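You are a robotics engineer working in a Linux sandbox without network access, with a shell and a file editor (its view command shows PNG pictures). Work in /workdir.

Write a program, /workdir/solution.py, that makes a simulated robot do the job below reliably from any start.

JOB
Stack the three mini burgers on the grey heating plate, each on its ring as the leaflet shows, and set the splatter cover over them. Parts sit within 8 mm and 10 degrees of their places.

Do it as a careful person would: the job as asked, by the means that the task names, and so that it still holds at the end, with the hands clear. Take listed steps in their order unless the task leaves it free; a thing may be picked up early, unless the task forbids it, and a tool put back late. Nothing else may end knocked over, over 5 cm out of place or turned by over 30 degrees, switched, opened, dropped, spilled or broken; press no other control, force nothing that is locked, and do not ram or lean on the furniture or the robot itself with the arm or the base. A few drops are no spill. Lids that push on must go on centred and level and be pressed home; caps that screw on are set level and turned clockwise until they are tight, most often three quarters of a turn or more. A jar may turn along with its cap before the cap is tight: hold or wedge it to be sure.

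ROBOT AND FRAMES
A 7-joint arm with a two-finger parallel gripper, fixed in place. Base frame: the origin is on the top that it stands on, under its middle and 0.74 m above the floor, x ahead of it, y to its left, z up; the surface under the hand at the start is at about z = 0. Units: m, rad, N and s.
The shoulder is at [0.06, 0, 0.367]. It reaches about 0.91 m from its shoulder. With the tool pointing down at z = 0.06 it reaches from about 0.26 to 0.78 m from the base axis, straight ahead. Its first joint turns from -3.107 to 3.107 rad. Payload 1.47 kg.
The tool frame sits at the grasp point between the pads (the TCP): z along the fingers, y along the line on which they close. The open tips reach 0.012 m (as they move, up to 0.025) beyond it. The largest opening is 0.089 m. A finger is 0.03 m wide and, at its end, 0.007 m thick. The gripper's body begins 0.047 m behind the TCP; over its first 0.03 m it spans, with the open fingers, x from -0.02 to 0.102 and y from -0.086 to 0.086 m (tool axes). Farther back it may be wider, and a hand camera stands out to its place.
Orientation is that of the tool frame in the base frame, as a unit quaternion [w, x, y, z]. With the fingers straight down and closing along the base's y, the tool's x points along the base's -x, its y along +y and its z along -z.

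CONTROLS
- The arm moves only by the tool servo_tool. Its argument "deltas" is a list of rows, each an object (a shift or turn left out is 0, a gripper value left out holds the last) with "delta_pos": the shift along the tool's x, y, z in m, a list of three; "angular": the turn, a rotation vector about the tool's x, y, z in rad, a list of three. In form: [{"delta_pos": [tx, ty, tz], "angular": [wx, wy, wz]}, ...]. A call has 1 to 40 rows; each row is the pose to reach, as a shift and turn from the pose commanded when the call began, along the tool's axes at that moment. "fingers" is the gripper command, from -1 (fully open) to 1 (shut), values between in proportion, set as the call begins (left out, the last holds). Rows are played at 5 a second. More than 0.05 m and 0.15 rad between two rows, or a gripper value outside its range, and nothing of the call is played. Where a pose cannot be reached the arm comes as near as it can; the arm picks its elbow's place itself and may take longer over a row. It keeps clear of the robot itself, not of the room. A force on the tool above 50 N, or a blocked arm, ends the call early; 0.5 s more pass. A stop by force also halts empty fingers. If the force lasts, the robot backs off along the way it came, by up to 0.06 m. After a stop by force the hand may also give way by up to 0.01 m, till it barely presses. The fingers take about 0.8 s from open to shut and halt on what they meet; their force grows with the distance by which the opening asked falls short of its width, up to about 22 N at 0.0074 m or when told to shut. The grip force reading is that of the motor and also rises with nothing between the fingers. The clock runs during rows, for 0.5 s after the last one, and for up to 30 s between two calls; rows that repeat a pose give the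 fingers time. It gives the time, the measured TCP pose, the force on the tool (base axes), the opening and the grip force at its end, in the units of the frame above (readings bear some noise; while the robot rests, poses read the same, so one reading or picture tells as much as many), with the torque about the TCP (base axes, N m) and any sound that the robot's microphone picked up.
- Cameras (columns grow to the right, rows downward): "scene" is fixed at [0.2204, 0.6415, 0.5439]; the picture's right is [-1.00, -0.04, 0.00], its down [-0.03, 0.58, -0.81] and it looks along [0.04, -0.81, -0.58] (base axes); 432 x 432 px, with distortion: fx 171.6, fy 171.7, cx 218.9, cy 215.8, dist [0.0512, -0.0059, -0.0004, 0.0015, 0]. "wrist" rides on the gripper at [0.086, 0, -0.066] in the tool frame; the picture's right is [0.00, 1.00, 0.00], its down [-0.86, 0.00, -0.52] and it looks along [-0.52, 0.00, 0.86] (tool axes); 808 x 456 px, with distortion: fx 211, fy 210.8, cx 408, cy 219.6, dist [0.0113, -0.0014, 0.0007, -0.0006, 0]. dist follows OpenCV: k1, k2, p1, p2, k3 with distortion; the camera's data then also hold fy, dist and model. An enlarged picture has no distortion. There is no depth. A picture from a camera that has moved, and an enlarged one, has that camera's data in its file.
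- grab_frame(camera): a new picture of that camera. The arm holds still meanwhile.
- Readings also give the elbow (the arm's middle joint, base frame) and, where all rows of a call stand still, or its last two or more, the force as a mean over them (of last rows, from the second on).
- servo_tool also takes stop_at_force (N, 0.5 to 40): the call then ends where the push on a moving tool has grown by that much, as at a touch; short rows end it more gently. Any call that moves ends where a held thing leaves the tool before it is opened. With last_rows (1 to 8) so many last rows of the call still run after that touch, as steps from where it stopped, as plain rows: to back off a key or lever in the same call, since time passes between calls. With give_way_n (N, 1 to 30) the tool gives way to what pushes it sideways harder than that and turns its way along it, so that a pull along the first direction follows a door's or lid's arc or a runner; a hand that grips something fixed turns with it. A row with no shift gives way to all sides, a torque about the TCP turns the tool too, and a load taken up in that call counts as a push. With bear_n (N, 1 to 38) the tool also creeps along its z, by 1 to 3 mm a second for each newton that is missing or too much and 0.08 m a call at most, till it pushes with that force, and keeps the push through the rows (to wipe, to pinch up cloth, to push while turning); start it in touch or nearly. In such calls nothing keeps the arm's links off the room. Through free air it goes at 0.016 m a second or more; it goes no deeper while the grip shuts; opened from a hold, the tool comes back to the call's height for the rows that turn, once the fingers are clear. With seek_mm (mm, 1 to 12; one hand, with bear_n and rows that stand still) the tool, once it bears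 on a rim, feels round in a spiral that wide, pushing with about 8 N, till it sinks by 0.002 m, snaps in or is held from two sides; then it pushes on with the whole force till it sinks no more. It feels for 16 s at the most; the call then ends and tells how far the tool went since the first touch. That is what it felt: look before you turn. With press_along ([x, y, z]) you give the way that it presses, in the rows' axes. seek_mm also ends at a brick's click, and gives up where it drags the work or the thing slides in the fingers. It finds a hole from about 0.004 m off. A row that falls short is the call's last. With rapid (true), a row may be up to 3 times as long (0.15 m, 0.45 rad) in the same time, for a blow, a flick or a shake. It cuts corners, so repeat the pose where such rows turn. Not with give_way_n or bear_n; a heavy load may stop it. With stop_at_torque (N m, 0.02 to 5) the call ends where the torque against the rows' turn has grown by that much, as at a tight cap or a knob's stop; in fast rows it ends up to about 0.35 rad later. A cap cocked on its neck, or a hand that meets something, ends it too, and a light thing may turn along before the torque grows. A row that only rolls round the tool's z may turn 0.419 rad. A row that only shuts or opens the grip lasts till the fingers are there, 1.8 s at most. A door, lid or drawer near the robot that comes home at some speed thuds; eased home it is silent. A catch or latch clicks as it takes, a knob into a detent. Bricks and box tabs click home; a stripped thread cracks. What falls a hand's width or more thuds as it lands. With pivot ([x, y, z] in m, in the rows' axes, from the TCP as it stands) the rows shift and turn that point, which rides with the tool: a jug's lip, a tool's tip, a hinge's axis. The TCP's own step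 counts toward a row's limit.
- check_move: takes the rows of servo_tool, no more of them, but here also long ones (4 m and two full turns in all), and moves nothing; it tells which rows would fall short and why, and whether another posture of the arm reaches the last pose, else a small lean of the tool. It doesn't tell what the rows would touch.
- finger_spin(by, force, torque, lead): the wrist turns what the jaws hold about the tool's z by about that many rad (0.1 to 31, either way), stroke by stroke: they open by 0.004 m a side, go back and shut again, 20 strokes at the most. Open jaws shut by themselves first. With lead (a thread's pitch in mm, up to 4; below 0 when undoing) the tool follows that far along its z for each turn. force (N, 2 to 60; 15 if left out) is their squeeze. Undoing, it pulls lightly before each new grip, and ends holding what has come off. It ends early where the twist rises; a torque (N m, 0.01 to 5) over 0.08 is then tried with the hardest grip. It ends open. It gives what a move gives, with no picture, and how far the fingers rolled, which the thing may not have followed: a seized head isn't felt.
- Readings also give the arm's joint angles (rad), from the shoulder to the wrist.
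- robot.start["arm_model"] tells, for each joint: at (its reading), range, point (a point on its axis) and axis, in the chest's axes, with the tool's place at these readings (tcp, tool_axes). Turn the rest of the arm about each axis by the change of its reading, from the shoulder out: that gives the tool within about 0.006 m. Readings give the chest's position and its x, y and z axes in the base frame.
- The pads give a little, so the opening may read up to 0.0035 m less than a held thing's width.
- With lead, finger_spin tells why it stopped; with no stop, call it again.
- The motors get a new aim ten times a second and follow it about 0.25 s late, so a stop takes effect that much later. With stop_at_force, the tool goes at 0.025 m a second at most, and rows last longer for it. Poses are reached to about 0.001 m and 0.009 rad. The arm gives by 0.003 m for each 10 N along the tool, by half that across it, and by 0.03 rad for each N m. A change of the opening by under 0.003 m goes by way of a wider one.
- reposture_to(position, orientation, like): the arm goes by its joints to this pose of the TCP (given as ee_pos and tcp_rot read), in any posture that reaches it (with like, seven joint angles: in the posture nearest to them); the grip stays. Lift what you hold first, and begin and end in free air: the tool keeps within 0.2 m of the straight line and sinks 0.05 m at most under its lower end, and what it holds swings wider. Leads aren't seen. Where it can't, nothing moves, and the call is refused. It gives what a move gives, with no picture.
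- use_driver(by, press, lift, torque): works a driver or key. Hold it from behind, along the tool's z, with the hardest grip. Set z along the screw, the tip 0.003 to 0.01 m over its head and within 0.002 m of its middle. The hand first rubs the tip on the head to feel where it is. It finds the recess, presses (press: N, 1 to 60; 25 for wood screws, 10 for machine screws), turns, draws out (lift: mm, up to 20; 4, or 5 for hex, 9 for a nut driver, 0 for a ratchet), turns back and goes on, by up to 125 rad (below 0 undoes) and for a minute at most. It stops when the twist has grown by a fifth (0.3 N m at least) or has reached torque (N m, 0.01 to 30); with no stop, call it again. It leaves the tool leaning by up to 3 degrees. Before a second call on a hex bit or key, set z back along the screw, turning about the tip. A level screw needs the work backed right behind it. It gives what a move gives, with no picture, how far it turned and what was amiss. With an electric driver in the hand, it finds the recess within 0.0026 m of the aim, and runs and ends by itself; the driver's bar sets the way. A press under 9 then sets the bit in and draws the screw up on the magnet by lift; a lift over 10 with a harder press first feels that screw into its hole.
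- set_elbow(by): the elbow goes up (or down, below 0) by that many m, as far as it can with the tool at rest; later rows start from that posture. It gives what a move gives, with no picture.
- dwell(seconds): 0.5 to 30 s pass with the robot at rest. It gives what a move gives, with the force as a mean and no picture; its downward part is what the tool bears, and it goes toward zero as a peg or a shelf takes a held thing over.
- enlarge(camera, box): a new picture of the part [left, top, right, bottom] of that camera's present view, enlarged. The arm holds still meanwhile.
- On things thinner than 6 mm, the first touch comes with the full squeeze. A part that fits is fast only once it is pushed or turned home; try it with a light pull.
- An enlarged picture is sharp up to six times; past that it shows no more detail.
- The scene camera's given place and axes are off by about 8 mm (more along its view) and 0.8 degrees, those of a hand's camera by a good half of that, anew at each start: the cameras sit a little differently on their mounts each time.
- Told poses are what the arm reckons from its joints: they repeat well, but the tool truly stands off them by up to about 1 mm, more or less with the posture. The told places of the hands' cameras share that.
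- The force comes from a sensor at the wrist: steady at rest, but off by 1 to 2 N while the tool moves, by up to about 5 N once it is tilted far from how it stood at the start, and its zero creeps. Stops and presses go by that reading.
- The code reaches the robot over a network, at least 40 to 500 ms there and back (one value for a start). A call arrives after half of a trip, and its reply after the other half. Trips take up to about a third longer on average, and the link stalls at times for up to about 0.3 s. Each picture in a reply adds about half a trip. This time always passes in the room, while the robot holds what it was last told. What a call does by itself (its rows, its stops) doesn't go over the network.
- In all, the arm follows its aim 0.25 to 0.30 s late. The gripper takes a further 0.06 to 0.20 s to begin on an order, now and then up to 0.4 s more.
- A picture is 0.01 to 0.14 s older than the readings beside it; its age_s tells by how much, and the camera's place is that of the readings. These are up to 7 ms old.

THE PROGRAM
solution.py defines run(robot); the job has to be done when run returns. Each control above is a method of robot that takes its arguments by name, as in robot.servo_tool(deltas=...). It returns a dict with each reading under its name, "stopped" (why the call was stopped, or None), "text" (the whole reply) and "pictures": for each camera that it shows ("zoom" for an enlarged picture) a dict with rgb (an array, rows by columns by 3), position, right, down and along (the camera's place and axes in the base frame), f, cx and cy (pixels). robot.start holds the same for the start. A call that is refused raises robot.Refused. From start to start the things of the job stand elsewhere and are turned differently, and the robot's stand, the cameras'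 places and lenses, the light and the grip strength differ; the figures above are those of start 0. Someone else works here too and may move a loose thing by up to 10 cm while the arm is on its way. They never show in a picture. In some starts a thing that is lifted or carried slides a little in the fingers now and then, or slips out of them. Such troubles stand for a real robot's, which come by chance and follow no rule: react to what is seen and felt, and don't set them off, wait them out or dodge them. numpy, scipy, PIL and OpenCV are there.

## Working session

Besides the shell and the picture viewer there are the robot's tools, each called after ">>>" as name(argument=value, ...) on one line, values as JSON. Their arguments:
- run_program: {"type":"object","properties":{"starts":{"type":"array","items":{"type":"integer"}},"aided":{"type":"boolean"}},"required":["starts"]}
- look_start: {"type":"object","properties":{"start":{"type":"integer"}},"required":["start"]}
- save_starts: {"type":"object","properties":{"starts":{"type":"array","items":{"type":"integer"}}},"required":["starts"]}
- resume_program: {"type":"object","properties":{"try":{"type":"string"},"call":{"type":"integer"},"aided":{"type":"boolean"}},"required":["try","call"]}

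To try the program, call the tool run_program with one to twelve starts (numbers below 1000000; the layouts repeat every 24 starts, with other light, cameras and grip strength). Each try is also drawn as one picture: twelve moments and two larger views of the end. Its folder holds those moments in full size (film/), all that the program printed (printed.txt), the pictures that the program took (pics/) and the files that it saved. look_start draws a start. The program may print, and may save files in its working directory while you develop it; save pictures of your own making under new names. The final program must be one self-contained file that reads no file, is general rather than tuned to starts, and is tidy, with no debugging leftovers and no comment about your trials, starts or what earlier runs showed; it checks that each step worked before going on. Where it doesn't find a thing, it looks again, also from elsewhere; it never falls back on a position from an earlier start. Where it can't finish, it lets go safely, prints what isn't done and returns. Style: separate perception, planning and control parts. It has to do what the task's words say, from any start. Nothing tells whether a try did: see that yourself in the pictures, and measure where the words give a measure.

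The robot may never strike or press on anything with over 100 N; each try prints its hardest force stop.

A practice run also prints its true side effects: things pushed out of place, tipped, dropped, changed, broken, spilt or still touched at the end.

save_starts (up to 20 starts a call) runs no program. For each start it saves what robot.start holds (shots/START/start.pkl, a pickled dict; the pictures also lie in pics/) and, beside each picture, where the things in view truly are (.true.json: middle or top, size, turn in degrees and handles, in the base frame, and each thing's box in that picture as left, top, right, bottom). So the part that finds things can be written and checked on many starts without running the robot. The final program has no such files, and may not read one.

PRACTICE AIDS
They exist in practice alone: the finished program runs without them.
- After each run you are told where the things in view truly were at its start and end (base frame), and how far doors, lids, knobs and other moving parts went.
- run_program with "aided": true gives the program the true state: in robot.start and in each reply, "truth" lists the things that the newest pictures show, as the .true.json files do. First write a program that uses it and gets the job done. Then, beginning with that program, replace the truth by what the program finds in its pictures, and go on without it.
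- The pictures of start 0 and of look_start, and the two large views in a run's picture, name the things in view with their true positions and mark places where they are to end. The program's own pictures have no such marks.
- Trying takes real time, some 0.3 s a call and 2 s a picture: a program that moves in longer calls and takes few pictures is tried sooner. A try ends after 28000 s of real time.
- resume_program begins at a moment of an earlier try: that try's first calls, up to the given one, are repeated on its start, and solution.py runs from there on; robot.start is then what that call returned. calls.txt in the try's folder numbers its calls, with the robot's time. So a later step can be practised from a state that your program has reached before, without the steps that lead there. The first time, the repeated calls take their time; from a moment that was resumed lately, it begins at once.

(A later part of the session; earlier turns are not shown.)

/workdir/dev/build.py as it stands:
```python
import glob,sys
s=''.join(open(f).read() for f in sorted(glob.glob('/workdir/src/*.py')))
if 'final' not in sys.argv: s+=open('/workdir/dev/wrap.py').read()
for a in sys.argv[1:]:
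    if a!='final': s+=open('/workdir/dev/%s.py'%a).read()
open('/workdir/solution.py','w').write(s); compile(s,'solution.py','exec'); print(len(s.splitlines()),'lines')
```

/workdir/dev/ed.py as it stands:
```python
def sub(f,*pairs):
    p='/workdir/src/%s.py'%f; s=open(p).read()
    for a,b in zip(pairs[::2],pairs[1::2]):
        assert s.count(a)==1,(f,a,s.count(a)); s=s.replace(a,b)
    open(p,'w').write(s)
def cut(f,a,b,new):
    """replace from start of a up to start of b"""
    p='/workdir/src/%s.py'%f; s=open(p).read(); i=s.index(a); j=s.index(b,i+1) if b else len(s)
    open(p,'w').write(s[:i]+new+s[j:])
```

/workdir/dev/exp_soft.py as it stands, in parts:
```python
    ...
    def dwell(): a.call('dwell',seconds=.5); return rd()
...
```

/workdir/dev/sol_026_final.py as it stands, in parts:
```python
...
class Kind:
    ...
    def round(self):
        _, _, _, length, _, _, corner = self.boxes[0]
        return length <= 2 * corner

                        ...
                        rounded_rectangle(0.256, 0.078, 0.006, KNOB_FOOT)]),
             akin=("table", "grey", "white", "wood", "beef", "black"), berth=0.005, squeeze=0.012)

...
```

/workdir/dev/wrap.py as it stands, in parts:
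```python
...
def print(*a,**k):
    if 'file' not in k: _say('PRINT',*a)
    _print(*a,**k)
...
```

```bash
cd /workdir; python - <<'E'
import glob,json,numpy as np
fs=sorted(glob.glob('runs/026_start208/pics/*_wrist.json'))
print(json.load(open(fs[5])))
for i,f in enumerate(fs):
    j=json.load(open(f))
    if i>70: print(i,f[-14:-11],np.round(j['position'],3),np.round(j['along'],2))
E
grep -n grab runs/026_start208/calls.txt | awk '{printf "%s:%s ", $1,$2}' | sed 's/[0-9]*://' | fold -w 200 | tail -8
```

```text
{'position': [0.1443, 0.4821, 0.4876], 'right': [0.9854, -0.17, -0.0011], 'down': [-0.1691, -0.9807, 0.0975], 'along': [-0.0177, -0.0958, -0.9952], 'f': 211.0, 'cx': 408.0, 'cy': 219.6, 'fy': 210.8, 'dist': [0.0113, -0.0014, 0.0007, -0.0006, 0], 'model': 'radial', 'age_s': 0.026}
71 383 [ 0.363 -0.409  0.13 ] [-0.45  0.44 -0.77]
72 393 [0.336 0.19  0.168] [-0.57 -0.29 -0.77]
73 398 [0.34  0.192 0.165] [-0.6  -0.3  -0.74]
74 403 [ 0.551 -0.528  0.191] [-0.37  0.36 -0.86]
75 406 [ 0.594 -0.487  0.131] [-0.37  0.36 -0.86]
76 420 [0.326 0.077 0.18 ] [-0.51 -0.1  -0.86]
77 426 [0.331 0.079 0.177] [-0.54 -0.12 -0.83]
78 430 [0.308 0.459 0.188] [-0.16 -0.62 -0.77]
79 433 [0.247 0.466 0.129] [-0.16 -0.62 -0.77]
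80 440 [0.336 0.191 0.177] [-0.57 -0.29 -0.77]
81 446 [0.33  0.187 0.184] [-0.51 -0.25 -0.82]
82 448 [0.59  0.27  0.204] [-0.33 -0.2  -0.92]
83 451 [0.569 0.327 0.147] [-0.33 -0.19 -0.93]
84 471 [0.314 0.075 0.205] [-0.38 -0.08 -0.92]
85 490 [0.567 0.326 0.159] [-0.29 -0.17 -0.94]
86 496 [0.57  0.329 0.157] [-0.33 -0.19 -0.92]
87 499 [0.142 0.482 0.488] [-0.01 -0.09 -1.  ]
88 501 [0.433 0.315 0.488] [-0.07 -0.06 -1.  ]
89 503 [0.548 0.    0.488] [-0.1 -0.  -1. ]
90 505 [ 0.434 -0.314  0.488] [-0.07  0.06 -1.  ]
91 507 [ 0.143 -0.481  0.488] [-0.02  0.09 -1.  ]
92 510 [0.438 0.125 0.32 ] [-0.23 -0.08 -0.97]
93 512 [ 0.318 -0.087  0.237] [ 0.01  0.51 -0.86]
94 514 [0.389 0.109 0.227] [-0.49 -0.17 -0.86]
95 516 [0.228 0.213 0.237] [ 0.3  -0.43 -0.85]
96 519 [0.59  0.269 0.204] [-0.33 -0.19 -0.92]
97 522 [0.566 0.327 0.145] [-0.33 -0.19 -0.92]
98 534 [0.289 0.006 0.205] [-0.25  0.29 -0.92]
99 539 [0.286 0.01  0.21 ] [-0.22  0.25 -0.94]
100 542 [0.511 0.44  0.204] [-0.27 -0.27 -0.92]
101 545 [0.474 0.489 0.145] [-0.27 -0.27 -0.92]
102 558 [ 0.251 -0.096  0.207] [-0.08  0.38 -0.92]
103 563 [ 0.25  -0.09   0.212] [-0.07  0.33 -0.94]
104 565 [0.437 0.126 0.319] [-0.23 -0.08 -0.97]
105 567 [ 0.456 -0.039  0.287] [-0.38  0.07 -0.92]
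106 571 [0.479 0.018 0.229] [-0.38  0.07 -0.92]
107 585 [0.438 0.125 0.32 ] [-0.23 -0.08 -0.97]
108 587 [ 0.452 -0.035  0.286] [-0.38  0.07 -0.92]
109 591 [ 0.143 -0.482  0.488] [-0.02  0.09 -1.  ]
110 593 [ 0.434 -0.316  0.488] [-0.07  0.06 -1.  ]
111 595 [ 0.548 -0.     0.488] [-0.09 -0.   -1.  ]
112 597 [0.434 0.315 0.488] [-0.07 -0.06 -1.  ]
113 599 [0.144 0.482 0.487] [-0.01 -0.1  -1.  ]
114 602 [0.437 0.126 0.319] [-0.23 -0.08 -0.97]
115 605 [ 0.318 -0.086  0.237] [ 0.02  0.51 -0.86]
116 607 [0.388 0.109 0.227] [-0.49 -0.17 -0.86]
117 609 [0.228 0.214 0.237] [ 0.3  -0.43 -0.85]
118 611 [0.438 0.125 0.32 ] [-0.23 -0.08 -0.97]
119 616 [0.143 0.481 0.488] [-0.02 -0.09 -1.  ]
120 618 [0.433 0.315 0.488] [-0.07 -0.06 -1.  ]
121 620 [ 0.548 -0.     0.488] [-0.09  0.   -1.  ]
122 622 [ 0.434 -0.315  0.487] [-0.07  0.06 -1.  ]
123 624 [ 0.142 -0.482  0.488] [-0.01  0.09 -1.  ]
124 627 [0.436 0.125 0.32 ] [-0.23 -0.08 -0.97]
125 629 [ 0.318 -0.086  0.237] [ 0.02  0.51 -0.86]
126 631 [0.389 0.11  0.227] [-0.49 -0.17 -0.86]
127 633 [0.228 0.213 0.237] [ 0.29 -0.43 -0.86]
128 635 [0.438 0.126 0.32 ] [-0.23 -0.07 -0.97]
129 640 [0.144 0.481 0.488] [-0.02 -0.09 -1.  ]
130 642 [0.434 0.315 0.489] [-0.07 -0.06 -1.  ]
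131 644 [ 0.548 -0.001  0.488] [-0.1  0.  -1. ]
132 646 [ 0.435 -0.314  0.488] [-0.07  0.06 -1.  ]
133 648 [ 0.143 -0.48   0.488] [-0.02  0.09 -1.  ]
134 651 [0.437 0.125 0.319] [-0.23 -0.08 -0.97]
135 653 [ 0.317 -0.087  0.237] [ 0.01  0.52 -0.85]
136 655 [0.388 0.109 0.227] [-0.49 -0.16 -0.86]
137 657 [0.228 0.214 0.236] [ 0.3  -0.43 -0.85]
138 659 [0.438 0.125 0.32 ] [-0.23 -0.08 -0.97]
139 664 [0.145 0.482 0.488] [-0.02 -0.1  -1.  ]
140 666 [0.433 0.315 0.488] [-0.07 -0.06 -1.  ]
141 668 [0.549 0.001 0.488] [-0.09 -0.   -1.  ]
142 670 [ 0.433 -0.315  0.488] [-0.07  0.06 -1.  ]
143 672 [ 0.143 -0.481  0.488] [-0.02  0.09 -1.  ]
144 675 [0.437 0.125 0.32 ] [-0.23 -0.08 -0.97]
145 677 [ 0.318 -0.086  0.237] [ 0.01  0.52 -0.86]
146 679 [0.388 0.109 0.228] [-0.49 -0.17 -0.86]
147 681 [0.228 0.213 0.237] [ 0.3  -0.43 -0.85]
148 683 [0.438 0.126 0.32 ] [-0.23 -0.08 -0.97]
149 688 [0.144 0.482 0.488] [-0.02 -0.1  -1.  ]
150 690 [0.433 0.315 0.488] [-0.07 -0.06 -1.  ]
151 692 [ 0.548 -0.001  0.488] [-0.09  0.   -1.  ]
152 694 [ 0.434 -0.314  0.487] [-0.07  0.06 -1.  ]
153 696 [ 0.143 -0.481  0.487] [-0.02  0.09 -1.  ]
154 699 [0.438 0.125 0.319] [-0.23 -0.08 -0.97]
155 701 [ 0.317 -0.087  0.238] [ 0.02  0.52 -0.86]
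156 703 [0.389 0.109 0.227] [-0.49 -0.17 -0.86]
157 705 [0.228 0.213 0.237] [ 0.3  -0.43 -0.85]
158 707 [0.438 0.124 0.32 ] [-0.23 -0.07 -0.97]
:240:408.8 250:250:423.8 255:255:430.0 260:260:439.3 263:263:442.7 274:274:459.8 285:285:473.3 290:290:479.7 293:293:483.6 295:295:485.6 297:297:487.5 299:299:490.2 301:301:492.3 304:304:497.2 306:306
:500.4 308:308:503.4 310:310:506.5 313:313:517.8 316:316:521.4 327:327:538.4 332:332:545.5 334:334:552.0 337:337:555.7 347:347:570.4 352:352:576.5 356:356:587.6 359:359:592.8 373:373:616.8 378:378:623
.3 382:382:632.2 385:385:635.8 392:392:647.2 397:397:654.0 399:399:661.9 402:402:668.0 421:421:698.8 440:440:723.2 445:445:729.5 448:448:733.0 450:450:735.6 452:452:737.6 454:454:740.4 456:456:742.4 4
59:459:748.0 461:461:751.2 463:463:754.3 465:465:757.4 467:467:770.7 470:470:775.7 482:482:796.3 487:487:802.9 489:489:811.8 492:492:816.2 505:505:837.8 510:510:844.4 512:512:848.8 514:514:851.6 517:5
17:855.9 531:531:876.4 533:533:880.1 537:537:885.4 539:539:888.2 541:541:890.3 543:543:893.1 545:545:895.8 548:548:900.7 550:550:904.6 552:552:907.7 554:554:910.9 556:556:918.8 560:560:953.9 562:562:9
56.6 564:564:958.6 566:566:961.4 568:568:963.4 571:571:969.1 573:573:973.0 575:575:976.1 577:577:979.2 579:579:987.1 583:583:1022.0 585:585:1024.7 587:587:1026.7 589:589:1029.4 591:591:1031.4 594:594:
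1037.2 596:596:1041.0 598:598:1044.2 600:600:1047.3 602:602:1055.0 606:606:1089.9 608:608:1092.6 610:610:1095.4 612:612:1097.4 614:614:1099.6 617:617:1105.2 619:619:1108.5 621:621:1111.6 623:623:1114.
9 625:625:1123.1 629:629:1158.0 631:631:1160.7 633:633:1162.8 635:635:1165.5 637:637:1167.5 640:640:1173.2 642:642:1176.3 644:644:1179.4 646:646:1182.7 648:648:1190.2 
```

```bash
cd /workdir; python - <<'E'
import cv2,numpy as np
ids=[565,567,571,585,587,602]
ims=[cv2.imread('runs/026_start208/pics/%03d_wrist.png'%i) for i in ids]
for i,m in zip(ids,ims): cv2.putText(m,str(i),(5,20),0,.7,(255,255,255),2)
cv2.imwrite('pics/v.png',np.vstack([np.hstack(ims[i:i+2]) for i in (0,2,4)]))
E
sed -n 510,536p runs/026_start208/calls.txt | tr '\n' ';'; sed -n 400,446p runs/026_start208/calls.txt | tr '\n' ';'
```

```text
510 844.4 s grab_frame;511 848.7 s reposture_to;512 848.8 s grab_frame;513 851.5 s servo_tool;514 851.6 s grab_frame;515 853.5 s servo_tool;516 855.7 s servo_tool;517 855.9 s grab_frame;518 857.4 s servo_tool;519 860.9 s servo_tool;520 862.1 s servo_tool;521 863.3 s dwell;522 864.5 s servo_tool;523 867.3 s reposture_to;524 868.5 s dwell;525 869.6 s dwell;526 870.8 s dwell;527 871.9 s dwell;528 873.1 s dwell;529 874.4 s servo_tool;530 876.3 s servo_tool;531 876.4 s grab_frame;532 879.9 s servo_tool;533 880.1 s grab_frame;534 881.8 s servo_tool;535 883.5 s reposture_to;536 885.2 s reposture_to;400 665.6 s servo_tool;401 667.9 s servo_tool;402 668.0 s grab_frame;403 671.6 s servo_tool;404 675.1 s servo_tool;405 677.3 s servo_tool;406 678.5 s dwell;407 679.6 s dwell;408 680.8 s dwell;409 681.9 s servo_tool;410 684.2 s reposture_to;411 686.0 s reposture_to;412 687.2 s dwell;413 688.8 s reposture_to;414 689.9 s dwell;415 691.5 s reposture_to;416 693.1 s reposture_to;417 694.6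 s reposture_to;418 695.8 s dwell;419 696.9 s dwell;420 698.6 s reposture_to;421 698.8 s grab_frame;422 700.6 s servo_tool;423 701.7 s servo_tool;424 703.5 s servo_tool;425 704.5 s servo_tool;426 705.4 s servo_tool;427 706.7 s servo_tool;428 707.9 s dwell;429 709.9 s reposture_to;430 711.1 s dwell;431 712.2 s dwell;432 713.8 s reposture_to;433 714.9 s dwell;434 716.1 s dwell;435 717.6 s reposture_to;436 719.2 s reposture_to;437 720.4 s dwell;438 721.5 s dwell;439 723.1 s reposture_to;440 723.2 s grab_frame;441 724.4 s servo_tool;442 727.0 s servo_tool;443 728.1 s servo_tool;444 729.4 s servo_tool;445 729.5 s grab_frame;446 730.7 s servo_tool;
```

View /workdir/pics/v.png

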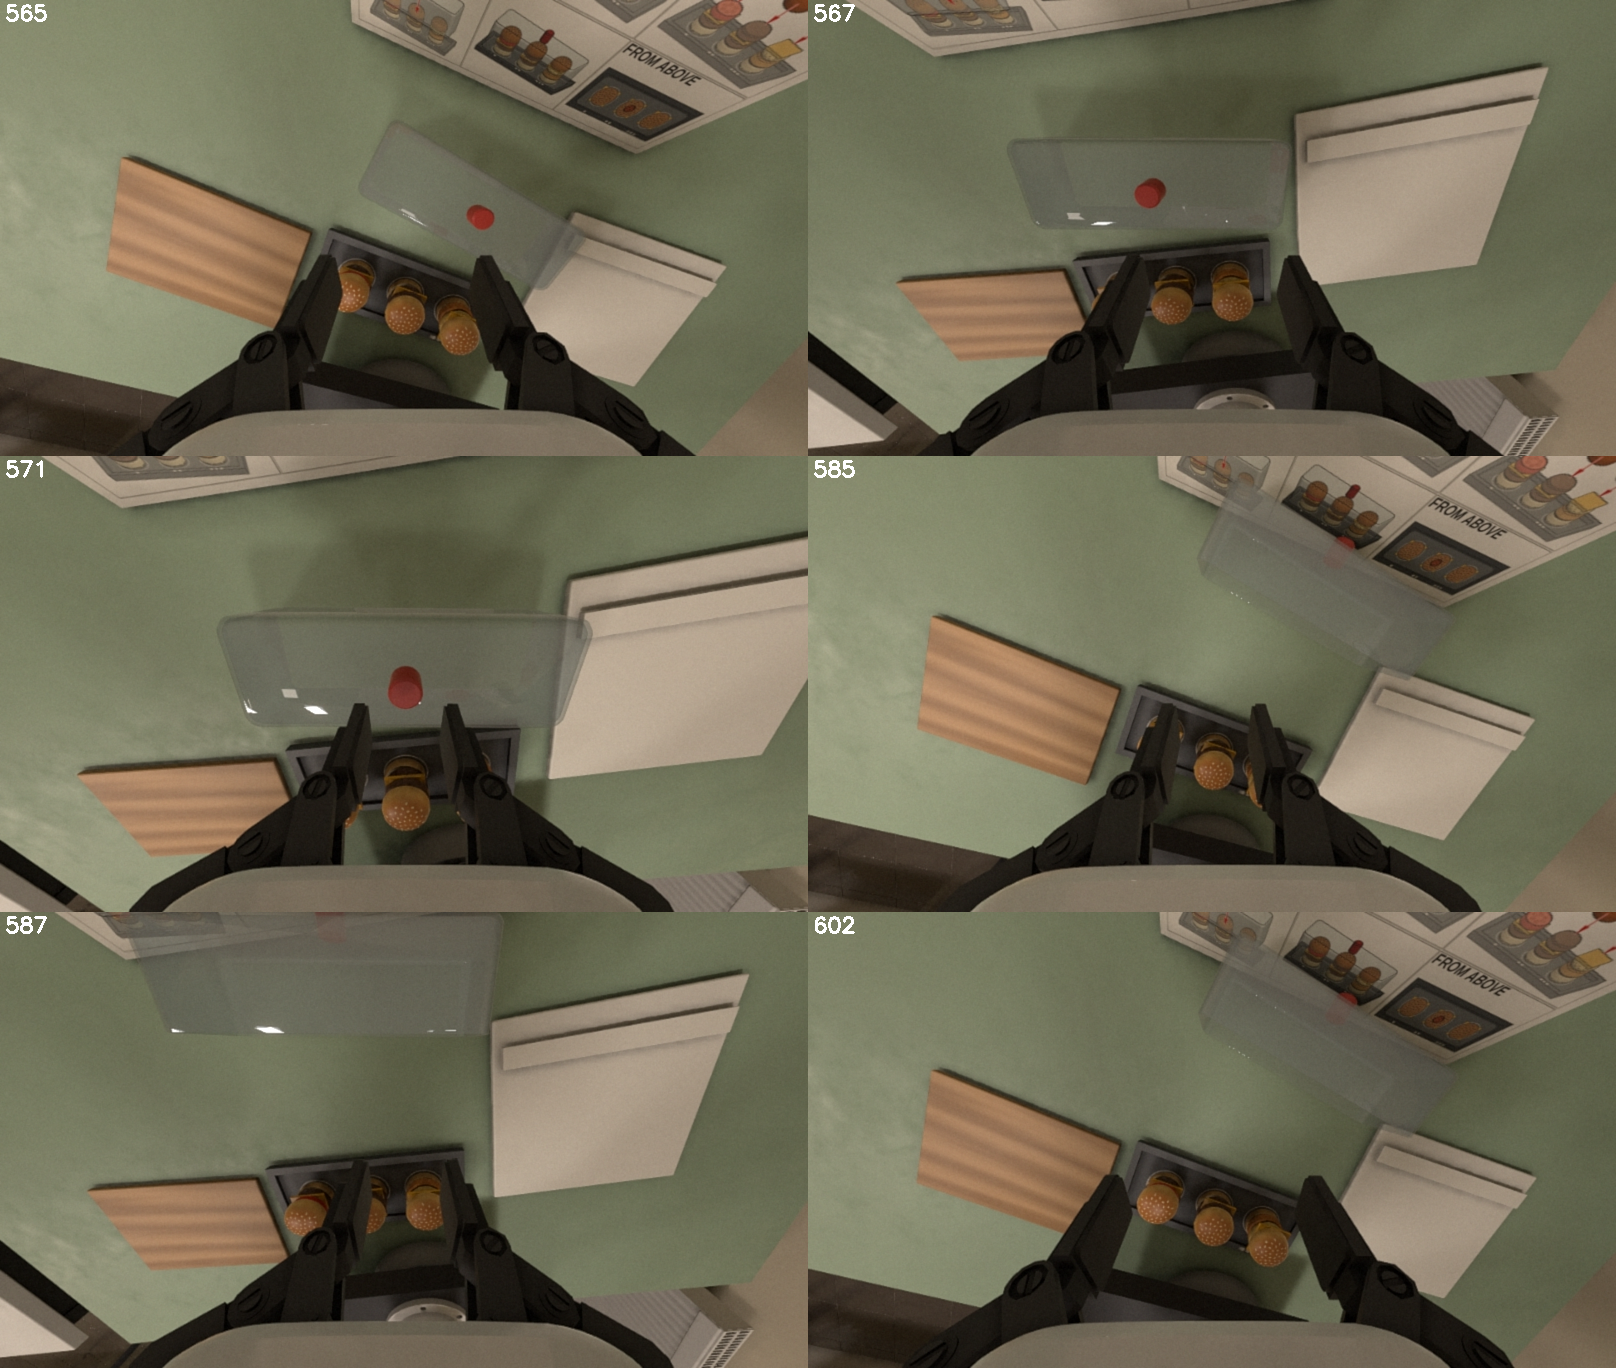

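```bash
cd /workdir; cat > solution.py <<'E'
def run(robot):
    print(robot.start.get('text'))
    for cam in ('wrist','scene'):
        r=robot.grab_frame(camera=cam)
        print([t for t in r.get('truth') or [] if 'cover' in t['name'] or 'leaf' in t['name']])
    print(robot.dwell(seconds=1.0)['text'])
    r=robot.enlarge(camera='scene',box=[180,100,340,260])
E
```

```text
(no output)
```

>>> resume_program(try="026_start208", call=523, aided=true)

```text
start 208: the program ran to its end; ended at 871 s after 4 calls; force stops 0; side effects: mb cover is still touched; picture: runs/027_start208/film.png
truly, at the start (base frame, m): heating plate middle [0.242, 0.061, 0.007], turned -93.0 degrees; mini bun base middle [0.269, 0.56, 0.008], turned -75.0 degrees; mini patty middle [0.533, -0.425, 0.006], turned 137.0 degrees; cheddar square middle [0.414, -0.358, 0.02], turned -90.0 degrees; tomato slice middle [0.288, -0.334, 0.015], turned 146.0 degrees; mini bun top middle [0.511, 0.294, 0.012], turned 106.0 degrees; mini bun base middle [0.226, 0.093, 0.014], turned 132.0 degrees; mini patty middle [0.237, -0.039, 0.012], turned 77.0 degrees; cheddar square middle [0.414, -0.27, 0.02], turned -90.0 degrees; mini patty middle [0.111, -0.405, 0.006], turned 13.0 degrees; mini bun top middle [0.221, 0.366, 0.022], turned -122.0 degrees; mini bun base middle [0.168, 0.497, 0.018], turned 121.0 degrees; chicken fillet middle [0.203, -0.258, 0.018], turned -112.0 degrees; onion ring middle [0.507, -0.257, 0.006], turned -50.0 degrees; cheddar square middle [0.414, -0.182, 0.02], turned -90.0 degrees; mini bun top middle [0.428, 0.442, 0.012], turned -107.0 degrees
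truly, at the end (base frame, m): heating plate middle [0.242, 0.061, 0.007], turned -93.0 degrees; mini bun base middle [0.238, -0.025, 0.014], turned -150.0 degrees; mini patty middle [0.242, 0.06, 0.044], turned -166.0 degrees; cheddar square middle [0.238, -0.026, 0.051], turned -3.0 degrees; mini bun top middle [0.241, 0.06, 0.062], turned 26.0 degrees; mini patty middle [0.247, 0.146, 0.028], turned 115.0 degrees; mini bun top middle [0.248, 0.146, 0.059], turned -170.0 degrees; mini bun base middle [0.25, 0.147, 0.014], turned 60.0 degrees; chicken fillet middle [0.238, -0.025, 0.029], turned -56.0 degrees; onion ring middle [0.237, -0.025, 0.043], turned -67.0 degrees; mini bun top middle [0.236, -0.026, 0.065], turned 129.0 degrees; splatter cover middle [0.405, 0.033, 0.162], turned -100.0 degrees; leaflet middle [0.665, 0.03, 0.133], turned -93.0 degrees; fillings board middle [0.328, -0.27, 0.009], turned -90.0 degrees; bun board middle [0.215, 0.375, 0.005], turned -95.0 degrees
time_s: 868.4
ee_pos: [0.4018, 0.033, 0.2201]
tcp_rot: [0.005, 0.994, -0.086, 0.073]
wrist_force: [0.2, 0.3, -1.0]
torque: [-0.04, 0.05, -0.01]
width: 0.024
grip_force: 27.7
joint angles: [0.065, -0.349, 0.049, 2.77, -0.04, 0.578, 0.319]
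elbow: [0.009, -0.0009, 0.66]
chest position: [-0.0001, 0.0, 0.367]
chest axes: [[1.0, 0.0, 0.0], [0.0, 1.0, 0.0], [0.0, 0.0, 1.0]]
[]
[{'name': 'splatter cover', 'centre': [0.405, 0.033, 0.162], 'size': [0.272, 0.094, 0.102], 'yaw': -100.0, 'tilt': 0, 'foot_top_z': [0.111, 0.213]}, {'name': 'leaflet', 'centre': [0.665, 0.03, 0.133], 'size': [0.42, 0.193, 0.265], 'yaw': -93.0, 'tilt': 0, 'foot_top_z': [0.0, 0.265]}]
time_s: 870.6
ee_pos: [0.4018, 0.033, 0.2201]
tcp_rot: [0.005, 0.994, -0.086, 0.073]
wrist_force: [0.4, 0.4, -1.1]
mean force: [0.35, 0.37, -1.07]
torque: [-0.06, 0.08, -0.01]
width: 0.024
grip_force: 28.0
joint angles: [0.065, -0.349, 0.049, 2.77, -0.04, 0.578, 0.319]
elbow: [0.009, -0.0009, 0.66]
chest position: [-0.0001, 0.0, 0.367]
chest axes: [[1.0, 0.0, 0.0], [0.0, 1.0, 0.0], [0.0, 0.0, 1.0]]
```

```bash
cd /workdir; python dev/build.py final; cat dev/slips.py; python dev/slips.py 019 022 024 025 2>&1 | cut -c1-260
```

```text
1947 lines
exec(open('/workdir/dev/load.py').read())
for d in sorted(sum((glob.glob('/workdir/runs/%s_start*'%a) for a in sys.argv[1:]),[])):
    txt=open(d+'/dev.txt').read().splitlines()
    ev=[(i,l) for i,l in enumerate(txt) if 'not in the hand' in l]
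    if not ev: continue
    L=pickle.load(open(d+'/replay.pkl','rb'))
    for i,l in ev:
        t=float(l.split()[0]); name=l.split('the ')[1].split(' is')[0]
        j=max(k for k,(n,a,r) in enumerate(L) if isinstance(r,dict) and r.get('time_s',1e9)<=t+.01 and 'fingers' in a)
        s=max(k for k in range(j) if 'fingers' in L[k][1])
        seq=' '.join('%s%s z%.0f g%.1f%s'%(L[k][0][:2],'',L[k][2]['ee_pos'][2]*1e3,L[k][2]['grip_force'],'!' if L[k][2]['stopped'] else '') for k in range(s,j-4) if isinstance(L[k][2],dict) and 'ee_pos' in L[k][2])
        nxt=next((x for x in txt[i:] if 'find '+name in x and 'True' in x),'')
        print(os.path.basename(d),name,'|',seq,'| hand',np.round(L[j][2]['ee_pos'],2),'| next',nxt.split('True')[-1][:42])
019_start50 tomato slice |  | hand [ 0.09 -0.28  0.07] | next  at [ 0.0844 -0.276   0.0043] tilt 0 ERR [
019_start50 tomato slice |  | hand [ 0.08 -0.29  0.08] | next  at [ 0.0869 -0.2835  0.0043] tilt 0 ERR [
019_start50 tomato slice |  | hand [ 0.08 -0.28  0.02] | next  at [ 0.085  -0.2845  0.0043] tilt 0 ERR [
019_start56 bun base |  | hand [0.22 0.14 0.03] | next  at [0.2638 0.1687 0.0178] tilt 0 ERR [-0.
019_start56 cheddar square |  | hand [ 0.34 -0.34  0.13] | next 
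019_start59 cheddar square | se z38 g5.6 | hand [0.45 0.2  0.15] | next  at [0.471  0.1877 0.0818] tilt 0 ERR [-0.
019_start59 bun top |  | hand [0.29 0.35 0.03] | next  at [0.2847 0.3525 0.012 ] tilt 0 ERR [-0.
019_start59 bun top |  | hand [0.07 0.57 0.07] | next  at [0.0854 0.5866 0.0119] tilt 0 ERR [ 0.
019_start59 splatter cover |  | hand [0.29 0.07 0.21] | next  at [0.433  0.2031 0.0519] tilt 0 sup 0.77
022_start110 tomato slice | se z28 g2.8 dw z28 g0.9 se z68 g0.0! dw z67 g0.0 | hand [ 0.13 -0.49  0.07] | next  at [ 0.1298 -0.4864  0.0043] tilt 0 ERR [
022_start59 bun top | se z28 g1.4 dw z28 g0.8 se z76 g1.3 re z130 g0.9 re z132 g0.0! dw z134 g0.1 | hand [0.27 0.18 0.13] | next  at [0.2894 0.2331 0.0921] tilt 0 ERR [ 0.
022_start59 bun top | se z25 g0.8 dw z25 g1.1 se z74 g0.4 dw z74 g0.6 re z130 g0.8 re z133 g0.0! dw z133 g0.1 | hand [0.27 0.24 0.13] | next  at [0.2831 0.2481 0.092 ] tilt 0 ERR [0.1
024_start121 bun base | se z25 g0.9 dw z24 g0.8 se z74 g0.1! dw z74 g0.1 | hand [0.47 0.01 0.07] | next  at [ 0.4656 -0.0125  0.0079] tilt 0 ERR [
024_start127 bun top | se z25 g0.1 dw z25 g0.9 dw z25 g1.0 se z27 g1.8! se z72 g0.0 dw z72 g0.0 | hand [0.3  0.41 0.07] | next  at [0.2952 0.4162 0.0121] tilt 0 ERR [0.2
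024_start127 bun top | se z25 g2.0 dw z25 g1.3 se z74 g0.0! dw z74 g0.0 | hand [0.19 0.46 0.07] | next  at [0.19   0.4628 0.0121] tilt 0 ERR [ 0.
024_start134 bun base | se z24 g1.0 dw z23 g2.5 se z74 g0.2! dw z74 g0.1 | hand [0.38 0.41 0.07] | next  at [0.3845 0.4116 0.0078] tilt 0 ERR [ 0.
024_start134 tomato slice | se z24 g0.1 dw z24 g0.0 dw z24 g0.1 | hand [ 0.13 -0.48  0.02] | next  at [ 0.1334 -0.4225  0.0044] tilt 0 ERR [
024_start136 cheddar square | se z40 g5.0 dw z40 g5.0 se z90 g5.3 re z118 g4.5 re z136 g0.1 dw z136 g0.0 | hand [ 0.46 -0.2   0.14] | next  at [ 0.4862 -0.2052  0.0064] tilt 11 ERR 
024_start142 bun top | se z36 g1.0 dw z36 g1.1 se z85 g1.1 se z80 g0.1! dw z81 g0.0 | hand [0.24 0.29 0.08] | next  at [0.2663 0.2596 0.022 ] tilt 6 ERR [ 1.
024_start142 onion ring | se z37 g6.5 dw z37 g6.9 se z86 g0.0! dw z86 g0.1 | hand [ 0.34 -0.09  0.09] | next  at [ 0.3367 -0.0908  0.0161] tilt 0 ERR [
025_start149 patty | se z36 g6.3 dw z36 g6.6 se z86 g0.0! dw z86 g0.1 | hand [ 0.31 -0.67  0.09] | next  at [ 0.3167 -0.6781  0.016 ] tilt 0 ERR [
025_start150 tomato slice | se z38 g1.7 dw z38 g0.7 se z61 g0.0! dw z60 g0.0 | hand [ 0.23 -0.59  0.06] | next  at [ 0.2315 -0.5848  0.0143] tilt 0 ERR [
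025_start152 bun base | se z24 g1.4 dw z24 g1.4 se z73 g0.0 dw z73 g0.0 | hand [0.55 0.22 0.07] | next  at [0.5509 0.2185 0.0078] tilt 0 ERR [ 0.
```

```bash
cd /workdir; python - <<'E'
exec(open('dev/ed.py').read())
sub('b_job','berth=0.005, squeeze=0.012)','berth=0.005)')
E
python dev/build.py
```

```text
2026 lines
```

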